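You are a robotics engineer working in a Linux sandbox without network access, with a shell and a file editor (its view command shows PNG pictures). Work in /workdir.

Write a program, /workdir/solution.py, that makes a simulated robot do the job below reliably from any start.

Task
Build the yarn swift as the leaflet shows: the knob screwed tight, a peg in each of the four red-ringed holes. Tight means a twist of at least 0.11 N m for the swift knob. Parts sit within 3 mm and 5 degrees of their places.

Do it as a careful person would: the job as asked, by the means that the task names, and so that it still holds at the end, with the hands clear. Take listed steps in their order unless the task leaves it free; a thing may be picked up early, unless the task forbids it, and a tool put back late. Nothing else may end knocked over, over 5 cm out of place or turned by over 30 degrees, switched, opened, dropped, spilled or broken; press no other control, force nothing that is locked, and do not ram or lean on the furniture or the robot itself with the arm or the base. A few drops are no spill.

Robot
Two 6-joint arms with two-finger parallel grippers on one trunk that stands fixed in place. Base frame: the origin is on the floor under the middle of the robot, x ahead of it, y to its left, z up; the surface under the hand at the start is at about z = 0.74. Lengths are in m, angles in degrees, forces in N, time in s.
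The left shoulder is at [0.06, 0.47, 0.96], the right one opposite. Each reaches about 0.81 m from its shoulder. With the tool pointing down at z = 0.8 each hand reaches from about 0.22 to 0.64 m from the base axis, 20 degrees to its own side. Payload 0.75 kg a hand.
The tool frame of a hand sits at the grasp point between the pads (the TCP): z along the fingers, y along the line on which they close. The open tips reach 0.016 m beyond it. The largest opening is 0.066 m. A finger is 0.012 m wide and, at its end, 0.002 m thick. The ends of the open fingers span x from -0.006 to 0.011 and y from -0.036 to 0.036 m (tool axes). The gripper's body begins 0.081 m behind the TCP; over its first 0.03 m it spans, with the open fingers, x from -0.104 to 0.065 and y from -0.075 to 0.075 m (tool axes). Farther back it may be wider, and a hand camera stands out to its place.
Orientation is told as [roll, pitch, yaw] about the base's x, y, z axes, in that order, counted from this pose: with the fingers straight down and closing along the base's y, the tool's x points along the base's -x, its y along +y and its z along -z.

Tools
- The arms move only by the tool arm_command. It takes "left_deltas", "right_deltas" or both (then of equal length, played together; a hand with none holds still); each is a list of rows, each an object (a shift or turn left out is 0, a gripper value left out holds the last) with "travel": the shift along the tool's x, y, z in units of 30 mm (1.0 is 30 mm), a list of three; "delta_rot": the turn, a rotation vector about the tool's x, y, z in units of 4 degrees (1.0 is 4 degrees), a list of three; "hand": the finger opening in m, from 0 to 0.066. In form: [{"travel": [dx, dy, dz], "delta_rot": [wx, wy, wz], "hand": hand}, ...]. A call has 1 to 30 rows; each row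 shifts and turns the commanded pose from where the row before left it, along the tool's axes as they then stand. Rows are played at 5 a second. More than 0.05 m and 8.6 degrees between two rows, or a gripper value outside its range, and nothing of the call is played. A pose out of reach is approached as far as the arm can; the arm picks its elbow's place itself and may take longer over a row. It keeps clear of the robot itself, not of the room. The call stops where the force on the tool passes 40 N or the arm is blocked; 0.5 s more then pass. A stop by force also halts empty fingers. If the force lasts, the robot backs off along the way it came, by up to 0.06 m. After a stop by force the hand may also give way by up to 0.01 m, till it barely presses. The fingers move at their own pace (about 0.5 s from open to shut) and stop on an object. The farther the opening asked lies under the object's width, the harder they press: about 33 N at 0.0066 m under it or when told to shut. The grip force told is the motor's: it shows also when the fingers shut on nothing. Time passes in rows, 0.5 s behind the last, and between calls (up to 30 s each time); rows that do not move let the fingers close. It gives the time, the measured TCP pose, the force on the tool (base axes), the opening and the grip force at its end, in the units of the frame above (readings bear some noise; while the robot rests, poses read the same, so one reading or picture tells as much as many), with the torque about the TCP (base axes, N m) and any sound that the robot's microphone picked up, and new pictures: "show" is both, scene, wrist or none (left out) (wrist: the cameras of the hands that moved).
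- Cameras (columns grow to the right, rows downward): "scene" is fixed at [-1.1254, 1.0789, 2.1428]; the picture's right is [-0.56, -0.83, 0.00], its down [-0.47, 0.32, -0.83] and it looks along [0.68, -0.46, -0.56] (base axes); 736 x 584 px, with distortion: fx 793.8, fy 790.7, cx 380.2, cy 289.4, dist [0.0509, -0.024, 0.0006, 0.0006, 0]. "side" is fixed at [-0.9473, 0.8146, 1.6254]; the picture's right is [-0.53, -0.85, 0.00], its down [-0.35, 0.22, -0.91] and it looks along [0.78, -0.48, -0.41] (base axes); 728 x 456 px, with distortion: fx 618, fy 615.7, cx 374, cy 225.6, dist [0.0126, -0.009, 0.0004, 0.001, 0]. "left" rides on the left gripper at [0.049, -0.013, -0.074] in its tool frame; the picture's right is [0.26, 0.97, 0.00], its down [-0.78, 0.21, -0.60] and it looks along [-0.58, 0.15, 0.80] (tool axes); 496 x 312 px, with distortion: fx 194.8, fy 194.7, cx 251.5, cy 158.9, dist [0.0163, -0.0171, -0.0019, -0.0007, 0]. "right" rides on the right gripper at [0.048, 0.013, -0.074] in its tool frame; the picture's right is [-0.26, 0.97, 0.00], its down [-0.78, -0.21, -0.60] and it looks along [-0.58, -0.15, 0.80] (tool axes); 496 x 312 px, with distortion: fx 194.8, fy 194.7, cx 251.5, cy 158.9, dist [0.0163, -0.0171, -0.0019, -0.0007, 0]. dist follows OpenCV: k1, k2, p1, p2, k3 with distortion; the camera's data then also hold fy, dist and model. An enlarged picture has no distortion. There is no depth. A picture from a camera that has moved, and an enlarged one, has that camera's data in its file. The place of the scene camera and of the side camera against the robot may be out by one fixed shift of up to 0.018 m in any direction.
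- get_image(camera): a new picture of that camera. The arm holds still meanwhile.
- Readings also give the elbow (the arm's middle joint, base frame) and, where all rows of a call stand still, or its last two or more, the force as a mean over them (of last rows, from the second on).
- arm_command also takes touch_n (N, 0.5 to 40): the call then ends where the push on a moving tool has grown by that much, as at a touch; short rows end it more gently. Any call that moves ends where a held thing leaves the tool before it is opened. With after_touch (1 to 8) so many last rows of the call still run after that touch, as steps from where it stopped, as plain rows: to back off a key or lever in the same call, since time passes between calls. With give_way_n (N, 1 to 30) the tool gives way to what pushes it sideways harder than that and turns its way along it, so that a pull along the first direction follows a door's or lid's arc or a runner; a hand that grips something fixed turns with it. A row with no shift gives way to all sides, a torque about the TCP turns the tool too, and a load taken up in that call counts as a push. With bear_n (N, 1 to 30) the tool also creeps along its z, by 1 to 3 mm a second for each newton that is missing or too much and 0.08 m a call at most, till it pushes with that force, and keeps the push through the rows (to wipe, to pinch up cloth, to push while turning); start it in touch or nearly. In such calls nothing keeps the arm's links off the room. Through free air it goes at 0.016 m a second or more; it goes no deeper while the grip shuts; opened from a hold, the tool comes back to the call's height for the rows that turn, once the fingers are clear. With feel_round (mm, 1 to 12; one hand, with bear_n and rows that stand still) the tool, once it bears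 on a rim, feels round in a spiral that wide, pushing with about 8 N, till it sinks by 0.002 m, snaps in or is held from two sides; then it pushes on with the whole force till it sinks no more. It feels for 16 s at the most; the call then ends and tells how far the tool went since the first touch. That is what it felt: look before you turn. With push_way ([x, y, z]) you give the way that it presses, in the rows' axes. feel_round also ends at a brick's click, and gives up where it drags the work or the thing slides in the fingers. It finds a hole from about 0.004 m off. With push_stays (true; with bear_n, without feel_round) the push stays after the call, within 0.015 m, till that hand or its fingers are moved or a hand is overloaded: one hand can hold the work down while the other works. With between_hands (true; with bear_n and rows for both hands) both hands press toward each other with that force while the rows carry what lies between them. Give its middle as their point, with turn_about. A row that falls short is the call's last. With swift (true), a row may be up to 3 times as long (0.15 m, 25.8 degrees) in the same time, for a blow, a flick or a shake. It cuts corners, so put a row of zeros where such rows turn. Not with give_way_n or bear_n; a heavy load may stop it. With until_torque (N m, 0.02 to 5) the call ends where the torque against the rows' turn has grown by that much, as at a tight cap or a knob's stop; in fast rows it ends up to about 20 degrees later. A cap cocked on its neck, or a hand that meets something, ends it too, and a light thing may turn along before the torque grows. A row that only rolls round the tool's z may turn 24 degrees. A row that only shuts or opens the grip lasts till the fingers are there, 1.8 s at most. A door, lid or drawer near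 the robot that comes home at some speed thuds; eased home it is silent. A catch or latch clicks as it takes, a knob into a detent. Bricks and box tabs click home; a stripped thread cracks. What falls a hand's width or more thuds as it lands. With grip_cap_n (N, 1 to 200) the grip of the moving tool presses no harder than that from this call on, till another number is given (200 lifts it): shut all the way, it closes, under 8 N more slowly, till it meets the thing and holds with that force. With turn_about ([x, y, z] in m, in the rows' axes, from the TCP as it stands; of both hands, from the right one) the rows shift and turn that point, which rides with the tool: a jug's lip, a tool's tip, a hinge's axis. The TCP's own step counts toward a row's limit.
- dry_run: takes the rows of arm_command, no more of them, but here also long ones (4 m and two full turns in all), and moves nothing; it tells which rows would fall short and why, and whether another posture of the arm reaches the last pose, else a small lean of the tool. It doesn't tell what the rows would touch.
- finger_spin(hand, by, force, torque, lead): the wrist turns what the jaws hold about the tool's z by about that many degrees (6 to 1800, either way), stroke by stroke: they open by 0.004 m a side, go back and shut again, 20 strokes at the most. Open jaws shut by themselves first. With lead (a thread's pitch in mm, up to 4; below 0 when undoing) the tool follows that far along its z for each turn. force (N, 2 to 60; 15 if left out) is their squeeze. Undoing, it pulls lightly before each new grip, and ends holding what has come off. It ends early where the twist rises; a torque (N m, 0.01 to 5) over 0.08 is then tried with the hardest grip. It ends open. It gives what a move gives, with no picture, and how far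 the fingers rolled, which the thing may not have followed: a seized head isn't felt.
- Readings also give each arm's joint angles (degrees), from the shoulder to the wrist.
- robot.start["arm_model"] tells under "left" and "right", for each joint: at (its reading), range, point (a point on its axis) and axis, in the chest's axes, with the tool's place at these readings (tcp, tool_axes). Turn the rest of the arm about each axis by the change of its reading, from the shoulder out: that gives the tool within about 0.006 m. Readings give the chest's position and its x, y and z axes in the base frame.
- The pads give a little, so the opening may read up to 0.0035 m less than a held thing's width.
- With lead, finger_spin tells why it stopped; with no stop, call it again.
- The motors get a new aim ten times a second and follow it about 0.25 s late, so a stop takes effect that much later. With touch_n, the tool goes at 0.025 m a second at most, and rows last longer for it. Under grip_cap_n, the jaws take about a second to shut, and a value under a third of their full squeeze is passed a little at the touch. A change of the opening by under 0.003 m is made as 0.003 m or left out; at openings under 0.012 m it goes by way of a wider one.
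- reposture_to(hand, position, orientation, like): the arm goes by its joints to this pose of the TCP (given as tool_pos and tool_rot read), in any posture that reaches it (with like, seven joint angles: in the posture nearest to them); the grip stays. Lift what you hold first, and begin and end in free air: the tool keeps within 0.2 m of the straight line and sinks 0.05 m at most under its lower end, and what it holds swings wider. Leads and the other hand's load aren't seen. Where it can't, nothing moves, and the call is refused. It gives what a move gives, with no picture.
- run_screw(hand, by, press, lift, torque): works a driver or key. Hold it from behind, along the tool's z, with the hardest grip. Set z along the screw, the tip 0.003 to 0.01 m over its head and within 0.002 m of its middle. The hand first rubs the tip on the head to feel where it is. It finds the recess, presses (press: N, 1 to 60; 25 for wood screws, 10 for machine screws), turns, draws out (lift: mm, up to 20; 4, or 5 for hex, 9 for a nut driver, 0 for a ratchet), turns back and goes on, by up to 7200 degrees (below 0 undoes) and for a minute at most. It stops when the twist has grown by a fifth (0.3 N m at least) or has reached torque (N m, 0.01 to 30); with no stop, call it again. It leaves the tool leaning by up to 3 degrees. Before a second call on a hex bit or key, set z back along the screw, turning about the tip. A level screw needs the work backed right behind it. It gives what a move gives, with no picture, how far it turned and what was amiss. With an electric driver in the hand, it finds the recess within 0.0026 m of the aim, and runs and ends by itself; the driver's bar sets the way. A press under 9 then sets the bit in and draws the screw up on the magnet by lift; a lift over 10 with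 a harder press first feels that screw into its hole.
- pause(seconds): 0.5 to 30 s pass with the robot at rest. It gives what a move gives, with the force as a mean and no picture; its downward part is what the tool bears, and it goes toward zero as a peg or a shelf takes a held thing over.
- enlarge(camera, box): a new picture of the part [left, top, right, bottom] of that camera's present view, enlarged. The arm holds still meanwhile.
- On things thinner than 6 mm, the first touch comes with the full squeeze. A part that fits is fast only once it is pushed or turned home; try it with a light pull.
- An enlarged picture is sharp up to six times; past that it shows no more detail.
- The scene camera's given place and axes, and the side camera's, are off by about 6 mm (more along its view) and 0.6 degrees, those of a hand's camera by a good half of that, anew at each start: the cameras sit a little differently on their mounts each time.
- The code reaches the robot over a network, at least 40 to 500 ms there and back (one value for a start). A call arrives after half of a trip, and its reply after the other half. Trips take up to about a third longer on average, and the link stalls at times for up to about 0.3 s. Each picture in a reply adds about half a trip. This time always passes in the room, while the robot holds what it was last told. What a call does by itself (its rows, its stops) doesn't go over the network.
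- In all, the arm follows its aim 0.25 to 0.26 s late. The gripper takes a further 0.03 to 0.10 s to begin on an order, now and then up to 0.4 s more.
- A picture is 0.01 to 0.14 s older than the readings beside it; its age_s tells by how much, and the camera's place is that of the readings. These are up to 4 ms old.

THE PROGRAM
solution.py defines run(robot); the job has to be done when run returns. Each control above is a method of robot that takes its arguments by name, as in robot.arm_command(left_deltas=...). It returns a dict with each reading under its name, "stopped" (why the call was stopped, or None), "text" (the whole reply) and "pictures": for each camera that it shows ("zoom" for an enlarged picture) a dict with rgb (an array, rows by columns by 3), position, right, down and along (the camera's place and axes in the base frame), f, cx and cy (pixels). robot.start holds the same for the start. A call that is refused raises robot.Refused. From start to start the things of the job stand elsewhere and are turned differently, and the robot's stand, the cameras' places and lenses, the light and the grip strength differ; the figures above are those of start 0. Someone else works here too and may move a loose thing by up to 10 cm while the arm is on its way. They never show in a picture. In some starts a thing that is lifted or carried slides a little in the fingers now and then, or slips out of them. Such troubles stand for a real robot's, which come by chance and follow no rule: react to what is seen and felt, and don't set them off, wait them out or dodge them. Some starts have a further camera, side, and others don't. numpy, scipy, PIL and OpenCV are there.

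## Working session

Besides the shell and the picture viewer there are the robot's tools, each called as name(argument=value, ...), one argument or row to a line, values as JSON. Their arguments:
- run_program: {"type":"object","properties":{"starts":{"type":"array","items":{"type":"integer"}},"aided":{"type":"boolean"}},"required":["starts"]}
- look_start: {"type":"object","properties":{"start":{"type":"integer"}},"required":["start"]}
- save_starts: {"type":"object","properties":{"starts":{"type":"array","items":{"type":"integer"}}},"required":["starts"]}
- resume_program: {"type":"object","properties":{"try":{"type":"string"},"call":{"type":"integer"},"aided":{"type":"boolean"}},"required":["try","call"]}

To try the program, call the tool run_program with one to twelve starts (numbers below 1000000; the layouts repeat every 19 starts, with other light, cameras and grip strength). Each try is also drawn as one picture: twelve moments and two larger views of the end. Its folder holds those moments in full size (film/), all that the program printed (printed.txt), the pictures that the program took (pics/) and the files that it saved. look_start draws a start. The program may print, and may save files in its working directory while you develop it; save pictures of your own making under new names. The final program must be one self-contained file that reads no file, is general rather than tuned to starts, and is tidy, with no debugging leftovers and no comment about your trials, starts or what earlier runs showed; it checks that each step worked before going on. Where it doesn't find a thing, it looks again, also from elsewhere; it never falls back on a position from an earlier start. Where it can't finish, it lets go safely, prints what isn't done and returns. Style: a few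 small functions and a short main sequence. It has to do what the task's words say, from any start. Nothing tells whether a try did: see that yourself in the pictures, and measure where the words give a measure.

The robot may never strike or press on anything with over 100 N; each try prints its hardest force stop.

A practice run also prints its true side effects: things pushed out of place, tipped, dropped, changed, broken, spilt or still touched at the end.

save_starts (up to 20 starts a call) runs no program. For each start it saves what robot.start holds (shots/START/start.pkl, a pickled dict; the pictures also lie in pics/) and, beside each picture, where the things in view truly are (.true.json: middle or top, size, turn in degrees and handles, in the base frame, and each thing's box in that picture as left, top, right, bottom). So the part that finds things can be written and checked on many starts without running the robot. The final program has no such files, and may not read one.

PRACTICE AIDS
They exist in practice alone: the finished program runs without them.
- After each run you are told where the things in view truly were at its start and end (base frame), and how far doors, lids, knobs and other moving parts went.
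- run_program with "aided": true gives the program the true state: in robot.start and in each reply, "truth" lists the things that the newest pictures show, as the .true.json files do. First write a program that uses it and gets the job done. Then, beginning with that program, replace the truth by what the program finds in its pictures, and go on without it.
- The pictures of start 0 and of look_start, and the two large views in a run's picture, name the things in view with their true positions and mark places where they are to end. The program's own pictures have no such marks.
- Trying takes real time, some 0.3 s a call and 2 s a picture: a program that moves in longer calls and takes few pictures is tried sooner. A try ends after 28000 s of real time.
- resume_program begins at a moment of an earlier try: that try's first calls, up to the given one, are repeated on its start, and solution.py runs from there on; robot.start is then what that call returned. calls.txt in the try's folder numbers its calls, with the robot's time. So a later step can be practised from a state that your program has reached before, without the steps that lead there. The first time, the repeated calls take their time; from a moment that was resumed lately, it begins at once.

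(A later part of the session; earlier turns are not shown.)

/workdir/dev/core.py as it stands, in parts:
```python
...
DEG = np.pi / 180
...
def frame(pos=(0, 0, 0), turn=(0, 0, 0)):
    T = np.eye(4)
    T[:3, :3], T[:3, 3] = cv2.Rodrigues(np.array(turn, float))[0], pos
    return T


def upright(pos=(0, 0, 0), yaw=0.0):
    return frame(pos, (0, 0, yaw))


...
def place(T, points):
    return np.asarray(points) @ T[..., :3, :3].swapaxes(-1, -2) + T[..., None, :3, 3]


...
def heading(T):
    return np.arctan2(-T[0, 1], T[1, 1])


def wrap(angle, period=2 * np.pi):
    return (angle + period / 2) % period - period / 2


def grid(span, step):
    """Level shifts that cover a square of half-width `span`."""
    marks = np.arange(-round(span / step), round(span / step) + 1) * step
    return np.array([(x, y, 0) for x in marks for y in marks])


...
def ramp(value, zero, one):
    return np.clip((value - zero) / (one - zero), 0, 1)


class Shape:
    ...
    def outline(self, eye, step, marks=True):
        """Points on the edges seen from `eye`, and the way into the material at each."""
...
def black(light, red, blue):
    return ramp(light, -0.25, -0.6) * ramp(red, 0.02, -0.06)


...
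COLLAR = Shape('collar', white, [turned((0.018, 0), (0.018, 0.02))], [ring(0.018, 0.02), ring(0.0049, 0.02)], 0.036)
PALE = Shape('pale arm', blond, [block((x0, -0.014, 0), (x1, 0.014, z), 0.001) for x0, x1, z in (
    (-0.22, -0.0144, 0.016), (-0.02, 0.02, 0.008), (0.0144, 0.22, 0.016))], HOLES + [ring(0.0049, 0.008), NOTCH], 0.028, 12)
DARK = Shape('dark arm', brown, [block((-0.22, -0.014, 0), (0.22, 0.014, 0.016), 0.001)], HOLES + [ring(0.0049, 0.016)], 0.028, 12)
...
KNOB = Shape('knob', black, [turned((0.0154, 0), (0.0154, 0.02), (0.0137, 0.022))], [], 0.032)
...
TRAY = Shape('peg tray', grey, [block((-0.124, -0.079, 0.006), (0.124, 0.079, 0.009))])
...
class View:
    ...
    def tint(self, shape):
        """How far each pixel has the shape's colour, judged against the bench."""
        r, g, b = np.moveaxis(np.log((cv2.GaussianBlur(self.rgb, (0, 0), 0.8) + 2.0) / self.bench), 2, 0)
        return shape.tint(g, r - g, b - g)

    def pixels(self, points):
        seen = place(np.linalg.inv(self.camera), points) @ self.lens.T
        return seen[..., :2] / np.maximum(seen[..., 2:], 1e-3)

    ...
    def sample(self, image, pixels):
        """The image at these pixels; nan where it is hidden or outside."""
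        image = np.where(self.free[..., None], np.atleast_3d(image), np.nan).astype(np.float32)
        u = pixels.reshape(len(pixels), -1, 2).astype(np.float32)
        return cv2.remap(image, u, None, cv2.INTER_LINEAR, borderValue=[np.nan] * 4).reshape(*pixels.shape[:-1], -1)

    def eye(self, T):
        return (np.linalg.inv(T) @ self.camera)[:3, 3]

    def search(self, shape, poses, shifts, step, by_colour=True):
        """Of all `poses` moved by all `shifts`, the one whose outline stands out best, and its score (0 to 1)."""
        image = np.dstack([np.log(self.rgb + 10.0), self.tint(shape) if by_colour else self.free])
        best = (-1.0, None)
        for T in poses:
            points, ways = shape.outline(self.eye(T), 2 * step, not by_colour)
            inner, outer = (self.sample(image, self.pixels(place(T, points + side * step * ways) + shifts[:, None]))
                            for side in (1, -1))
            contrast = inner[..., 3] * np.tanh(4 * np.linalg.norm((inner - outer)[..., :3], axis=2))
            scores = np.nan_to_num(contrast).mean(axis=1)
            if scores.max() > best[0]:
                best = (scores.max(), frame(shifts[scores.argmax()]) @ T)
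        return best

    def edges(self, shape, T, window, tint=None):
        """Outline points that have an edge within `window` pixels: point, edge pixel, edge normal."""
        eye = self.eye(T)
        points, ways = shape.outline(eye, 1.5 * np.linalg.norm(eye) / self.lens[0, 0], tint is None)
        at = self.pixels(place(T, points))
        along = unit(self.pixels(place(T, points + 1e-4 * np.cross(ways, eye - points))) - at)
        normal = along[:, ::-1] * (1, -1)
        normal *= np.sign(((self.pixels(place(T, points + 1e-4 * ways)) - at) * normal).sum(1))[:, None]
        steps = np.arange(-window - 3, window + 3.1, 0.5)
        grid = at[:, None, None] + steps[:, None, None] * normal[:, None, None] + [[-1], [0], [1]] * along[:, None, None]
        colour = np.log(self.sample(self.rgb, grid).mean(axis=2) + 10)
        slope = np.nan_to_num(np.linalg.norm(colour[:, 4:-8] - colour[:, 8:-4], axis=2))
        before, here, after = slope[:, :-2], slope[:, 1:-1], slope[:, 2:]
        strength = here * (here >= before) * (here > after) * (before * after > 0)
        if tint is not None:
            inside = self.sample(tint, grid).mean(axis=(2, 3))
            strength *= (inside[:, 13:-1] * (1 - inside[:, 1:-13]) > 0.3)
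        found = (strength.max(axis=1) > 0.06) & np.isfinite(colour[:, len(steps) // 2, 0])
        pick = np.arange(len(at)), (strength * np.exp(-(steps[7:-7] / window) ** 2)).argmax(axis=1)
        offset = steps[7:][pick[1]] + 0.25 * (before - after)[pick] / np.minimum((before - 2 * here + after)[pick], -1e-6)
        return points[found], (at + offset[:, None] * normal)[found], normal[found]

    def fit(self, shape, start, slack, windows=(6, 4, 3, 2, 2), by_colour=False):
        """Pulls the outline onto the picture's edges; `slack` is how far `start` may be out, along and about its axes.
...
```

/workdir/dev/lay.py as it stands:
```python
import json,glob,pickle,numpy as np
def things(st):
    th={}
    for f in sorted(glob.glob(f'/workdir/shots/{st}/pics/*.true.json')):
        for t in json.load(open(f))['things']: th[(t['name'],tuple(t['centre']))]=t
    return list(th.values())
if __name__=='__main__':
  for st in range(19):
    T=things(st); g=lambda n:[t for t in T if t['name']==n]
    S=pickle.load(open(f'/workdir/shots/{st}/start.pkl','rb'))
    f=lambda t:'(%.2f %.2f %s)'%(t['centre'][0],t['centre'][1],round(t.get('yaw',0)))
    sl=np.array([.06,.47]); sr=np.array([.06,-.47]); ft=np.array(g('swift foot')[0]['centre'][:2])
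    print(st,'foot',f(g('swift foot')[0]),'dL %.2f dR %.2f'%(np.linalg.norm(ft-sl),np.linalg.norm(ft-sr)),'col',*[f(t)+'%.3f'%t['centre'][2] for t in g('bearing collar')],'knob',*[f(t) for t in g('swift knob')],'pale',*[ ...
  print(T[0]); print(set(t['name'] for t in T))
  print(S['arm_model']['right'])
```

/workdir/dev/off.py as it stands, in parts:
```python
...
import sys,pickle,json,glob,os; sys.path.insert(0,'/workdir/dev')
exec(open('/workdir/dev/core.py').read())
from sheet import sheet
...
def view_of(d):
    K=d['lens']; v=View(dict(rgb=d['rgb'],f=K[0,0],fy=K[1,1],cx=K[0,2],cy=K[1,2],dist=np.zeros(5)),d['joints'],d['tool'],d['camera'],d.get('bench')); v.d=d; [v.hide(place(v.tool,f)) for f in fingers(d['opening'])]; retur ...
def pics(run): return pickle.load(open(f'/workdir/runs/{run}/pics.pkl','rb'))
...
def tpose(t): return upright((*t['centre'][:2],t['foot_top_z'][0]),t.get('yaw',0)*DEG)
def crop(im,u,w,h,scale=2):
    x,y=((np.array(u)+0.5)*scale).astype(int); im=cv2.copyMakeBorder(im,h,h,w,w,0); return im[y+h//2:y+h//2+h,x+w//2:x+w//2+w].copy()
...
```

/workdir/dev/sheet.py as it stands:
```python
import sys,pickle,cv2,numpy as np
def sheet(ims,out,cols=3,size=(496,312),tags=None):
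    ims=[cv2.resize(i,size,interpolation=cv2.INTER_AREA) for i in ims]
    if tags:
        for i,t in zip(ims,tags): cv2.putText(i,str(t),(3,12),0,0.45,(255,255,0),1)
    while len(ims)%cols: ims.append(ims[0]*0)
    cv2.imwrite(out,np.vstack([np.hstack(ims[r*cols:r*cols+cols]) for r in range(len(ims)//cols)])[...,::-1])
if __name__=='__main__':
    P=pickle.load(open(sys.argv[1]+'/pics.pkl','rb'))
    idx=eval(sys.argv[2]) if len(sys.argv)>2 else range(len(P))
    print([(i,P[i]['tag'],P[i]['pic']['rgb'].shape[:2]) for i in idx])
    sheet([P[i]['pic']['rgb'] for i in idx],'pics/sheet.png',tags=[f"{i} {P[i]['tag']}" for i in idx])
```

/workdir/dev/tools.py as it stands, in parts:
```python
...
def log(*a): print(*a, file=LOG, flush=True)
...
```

```bash
cd /workdir; cat > dev/t3.py <<'E'
exec(open('dev/off.py').read())
ims=[];tags=[]
for r in ('012_start0','012_start14','014_start16'):
    th={}
    for t in things(int(r.split('start')[1])): th.setdefault(t['name'],[]).append(t)
    for i,p in enumerate(pics(r)):
        if p['tag'] not in('scanR',): continue
        v=view_of(p); G=tpose(th['swift knob'][0]); big=cv2.resize(v.rgb,None,fx=4,fy=4,interpolation=cv2.INTER_CUBIC)
        res=[v.search(KNOB,[upright(np.array([.44,-.3,.743])+s)],grid(.02,.002),.003) for s in grid(.18,.04)]
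        ok=[np.linalg.norm((T-G)[:2,3])<0.02 for s,T in res]
        tr=max([x for x,o in zip(res,ok) if o],key=lambda x:x[0]); fa=max([x for x,o in zip(res,ok) if not o],key=lambda x:x[0])
        for n,(s,T) in (('T',tr),('F',fa)):
            ims.append(crop(big,v.pixels(place(T,(0,0,.011)))[0],200,200,4)); tags.append(f'{r[9:]} {i} {n} {s:.2f}')
            pts,ways=KNOB.outline(v.eye(T),.004,False); im=np.log((v.rgb+2.)/v.bench)
            a=v.sample(im,v.pixels(place(T,pts+.003*ways))); o=v.sample(im,v.pixels(place(T,pts-.003*ways)))
            print(tags[-1],'light',np.nanpercentile(a[:,1],(10,50,90)),'red',np.nanpercentile(a[:,0]-a[:,1],(10,50,90)),'blue',np.nanpercentile(a[:,2]-a[:,1],(10,50,90)),'step',np.nanpercentile((o-a)[:,1],(10,50,90)))
sheet(ims,'pics/sheet.png',cols=6,size=(200,200),tags=tags)
E
python3 dev/t3.py
```

```text
0 19 T 0.60 light [-0.81 -0.66 -0.53] red [-0.17 -0.1   0.02] blue [-0.03  0.17  0.3 ] step [0.48 0.56 0.71]
0 19 F 0.32 light [-0.58 -0.4  -0.3 ] red [-0.2  -0.18 -0.09] blue [0.19 0.32 0.34] step [-0.13 -0.01  0.61]
0 20 T 0.46 light [-0.81 -0.61 -0.52] red [-0.14 -0.03  0.02] blue [-0.02  0.07  0.29] step [0.52 0.63 0.83]
0 20 F 0.83 light [-1.13 -0.76 -0.68] red [-0.18 -0.16 -0.08] blue [0.13 0.32 0.35] step [-0.17  0.3   0.74]
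0 21 T 0.39 light [-0.74 -0.55 -0.32] red [-0.15 -0.01  0.02] blue [-0.07  0.06  0.31] step [0.31 0.56 0.84]
0 21 F 0.45 light [-0.91 -0.57 -0.41] red [-0.2  -0.17 -0.01] blue [0.   0.32 0.34] step [-0.01  0.17  0.55]
14 19 T 0.77 light [-1.15 -0.81 -0.6 ] red [-0.19 -0.18 -0.17] blue [0.31 0.33 0.34] step [0.25 0.39 0.75]
14 19 F 0.83 light [-1.02 -0.87 -0.74] red [-0.18 -0.14 -0.09] blue [0.23 0.28 0.33] step [-0.83  0.11  0.68]
14 20 T 0.94 light [-1.38 -0.84 -0.55] red [-0.19 -0.18 -0.16] blue [0.3  0.32 0.33] step [0.24 0.55 0.91]
14 20 F 0.82 light [-1.74 -0.77 -0.59] red [-0.18 -0.17 -0.12] blue [0.24 0.3  0.33] step [-0.53 -0.01  0.63]
14 21 T 0.97 light [-1.34 -0.92 -0.58] red [-0.18 -0.17 -0.14] blue [0.26 0.32 0.34] step [0.37 0.73 0.98]
14 21 F 0.79 light [-1.82 -1.19 -0.76] red [-0.17 -0.15 -0.13] blue [0.26 0.29 0.3 ] step [-0.46 -0.09  0.85]
16 19 T 0.86 light [-1.25 -0.84 -0.54] red [-0.16 -0.1  -0.05] blue [0.12 0.23 0.33] step [0.42 0.66 0.75]
16 19 F 0.41 light [-1.19 -0.48  0.36] red [-0.19 -0.17 -0.08] blue [0.16 0.3  0.36] step [-0.89  0.04  1.19]
16 20 T 0.58 light [-1.18 -0.62  0.06] red [-0.17 -0.09 -0.01] blue [0.05 0.19 0.31] step [-0.36  0.1   0.69]
16 20 F 0.81 light [-0.98 -0.66 -0.55] red [-0.18 -0.17 -0.07] blue [0.17 0.31 0.34] step [-0.09  0.31  0.62]
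16 21 T 0.45 light [-1.2  -0.47  0.15] red [-0.14 -0.08 -0.01] blue [0.03 0.16 0.3 ] step [-0.37  0.03  0.78]
16 21 F 0.80 light [-0.81 -0.65 -0.57] red [-0.18 -0.16 -0.09] blue [0.19 0.31 0.35] step [-0.12  0.32  0.8 ]
```

View /workdir/pics/sheet.png

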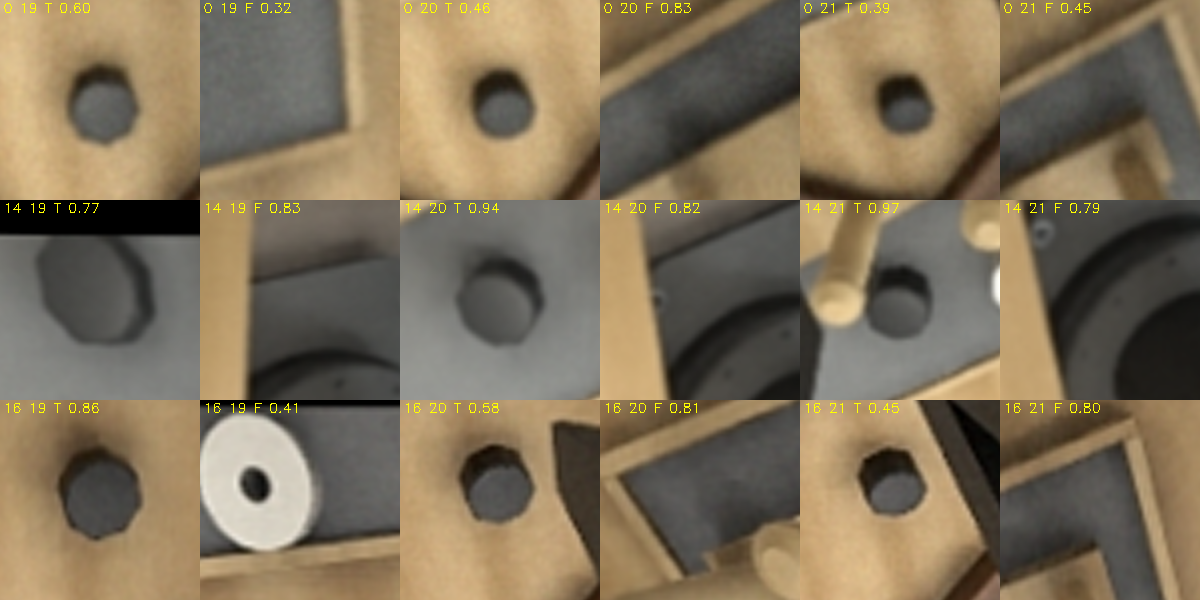

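```bash
cd /workdir; python3 - <<'E'
s=open('dev/core.py').read()
a=s.index("    def search(self"); b=s.index("    def edges(self")
s=s[:a]+'''    def search(self, shape, poses, shifts, step, by_colour=True):
        """Of all `poses` moved by all `shifts`, the one whose outline stands out best, and its score (0 to 1)."""
        image, best = self.tint(shape) if by_colour else np.log(self.rgb + 10.0), (-1.0, None)
        for T in poses:
            points, ways = shape.outline(self.eye(T), 2 * step, not by_colour)
            inner, outer = (self.sample(image, self.pixels(place(T, points + side * step * ways) + shifts[:, None]))
                            for side in (1, -1))
            contrast = 2 * (inner - outer)[..., 0] if by_colour else 4 * np.linalg.norm(inner - outer, axis=2)
            scores = np.nan_to_num(np.tanh(contrast)).mean(axis=1)
            if scores.max() > best[0]:
                best = (scores.max(), frame(shifts[scores.argmax()]) @ T)
        return best

'''+s[b:]
s=s.replace("    return ramp(light, -0.25, -0.6) * ramp(red, 0.02, -0.06)","    return -2 * light")
open('dev/core.py','w').write(s)
E
cat > dev/t2.py <<'E'
exec(open('dev/off.py').read())
import time
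def turns(T, degrees): return [T @ upright(yaw=angle * DEG) for angle in degrees]
for r in ('012_start0','012_start14','014_start16','013_start16'):
    th={}
    for t in things(int(r.split('start')[1])): th.setdefault(t['name'],[]).append(t)
    for i,p in enumerate(pics(r)):
        if p['tag'] not in('scanR','scanL'): continue
        v=view_of(p); out=[]
        if p['tag']=='scanR':
          for S,n in((COLLAR,'bearing collar'),(KNOB,'swift knob')):
            G=tpose(th[n][0])
            res=[v.search(S,[upright(np.array([.44,-.3,.743])+s)],grid(.02,.003),.0035) for s in grid(.16,.04)]
            ok=[np.linalg.norm((T-G)[:2,3])<0.025 for s,T in res]
            tr=max([x for x,o in zip(res,ok) if o],key=lambda x:x[0]); fa=max([x for x,o in zip(res,ok) if not o],key=lambda x:x[0])
            out.append(f'{S.name} true {tr[0]:.2f} {((tr[1]-G)[:2,3]*1000).round()} false {fa[0]:.2f}')
          jobs=[(TRAY,'peg tray',turns(upright((.44,-.36,.74)),range(-24,25,4)),grid(.16,.008),.008)]
        else: jobs=[(S,n,turns(upright((.5,.38,.746)),np.arange(-30,31,1.5)),grid(.18,.006),.005) for S,n in((PALE,'pale swift arm'),(DARK,'dark swift arm'))]
        for S,n,poses,sh,st in jobs:
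            t0=time.time(); sc,T=v.search(S,poses,sh,st); G=tpose(th[n][0]); T0=T
            if S is TRAY: T,share=v.fit(S,T,(.01,.01,.0002,.001,.001,.1),(8,6,4,3),by_colour=True)
            else: s2,T=v.search(S,turns(T,np.arange(-3,3.1,.5)),np.array([(x,y,0) for x in np.arange(-.08,.081,.002) for y in np.arange(-.012,.0121,.002)])@T[:3,:3].T,.002,False)
            out.append(f'{S.name} {sc:.2f} {((T0-G)[:2,3]*1000).round()} {((T-G)[:2,3]*1000).round()} {wrap(heading(T)-heading(G),np.pi/2)/DEG:.1f} {time.time()-t0:.1f}s')
        print(r,i,' | '.join(out))
E
python3 dev/t2.py
```

```text
012_start0 19 collar true 0.88 [ -3. -10.] false 0.24 | knob true 0.98 [-5. -6.] false 0.54 | peg tray 0.49 [-5. -2.] [-5. -1.] 0.3 0.2s
012_start0 20 collar true 0.75 [-6. -8.] false 0.22 | knob true 0.99 [-5. -6.] false 0.65 | peg tray 0.82 [-5. -2.] [-5. -1.] 0.3 0.2s
012_start0 21 collar true 0.67 [-7. -8.] false 0.44 | knob true 0.98 [-8. -6.] false 0.60 | peg tray 0.71 [-5. -2.] [-6.  0.] 0.4 0.2s
012_start0 37 pale arm 0.90 [5. 2.] [1. 1.] -0.5 2.6s | dark arm 0.32 [10.  3.] [-34. -16.] -4.0 2.6s
012_start0 38 pale arm 0.59 [83. 14.] [4. 3.] -0.5 2.6s | dark arm 0.63 [4. 3.] [-2.  2.] -0.5 2.5s
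012_start14 19 collar true 0.79 [1. 0.] false 0.10 | knob true 0.65 [2. 2.] false 0.61 | peg tray 0.45 [ 5. -5.] [ 2. -0.] 0.3 0.2s
012_start14 20 collar true 0.95 [1. 1.] false 0.28 | knob true 0.90 [-1. -1.] false 0.65 | peg tray 0.83 [-3.  3.] [ 2. -0.] 0.4 0.2s
012_start14 21 collar true 0.83 [1. 4.] false 0.23 | knob true 0.97 [-1. -1.] false 0.69 | peg tray 0.75 [-3. -5.] [1. 0.] 0.3 0.2s
012_start14 37 pale arm 0.82 [ 2. -2.] [-1.  1.] 0.5 2.5s | dark arm 0.43 [1. 0.] [-3. -1.] 1.5 2.7s
012_start14 38 pale arm 0.60 [ 2. -2.] [0. 0.] 0.0 2.4s | dark arm 0.64 [7. 0.] [-1.  2.] 0.5 2.6s
014_start16 19 collar true 0.96 [5. 2.] false 0.02 | knob true 0.99 [4. 2.] false 0.58 | peg tray 0.38 [ 2. -3.] [2. 0.] -0.7 0.2s
014_start16 20 collar true 0.95 [8. 2.] false 0.08 | knob true 0.99 [ 7. -1.] false 0.68 | peg tray 0.70 [2. 5.] [ 3. -0.] -0.8 0.2s
014_start16 21 collar true 0.76 [8. 6.] false 0.19 | knob true 0.99 [ 7. -1.] false 0.70 | peg tray 0.80 [10. -3.] [ 4. -0.] -0.7 0.2s
013_start16 19 collar true 0.96 [5. 2.] false 0.00 | knob true 0.98 [4. 2.] false 0.59 | peg tray 0.38 [ 2. -3.] [2. 0.] -0.8 0.1s
013_start16 20 collar true 0.95 [8. 3.] false 0.17 | knob true 0.98 [7. 2.] false 0.69 | peg tray 0.70 [2. 5.] [ 3. -0.] -0.8 0.1s
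013_start16 21 collar true 0.77 [8. 6.] false 0.28 | knob true 0.99 [ 7. -4.] false 0.66 | peg tray 0.80 [10. -3.] [ 5. -0.] -0.8 0.2s
013_start16 33 pale arm 0.77 [10. -1.] [ 4. -1.] -0.5 2.4s | dark arm 0.70 [4. 0.] [2. 2.] 0.0 2.3s
013_start16 34 pale arm 0.44 [-8. -7.] [ 3. -0.] -0.5 2.4s | dark arm 0.41 [70.  6.] [4. 1.] 0.5 2.4s
```

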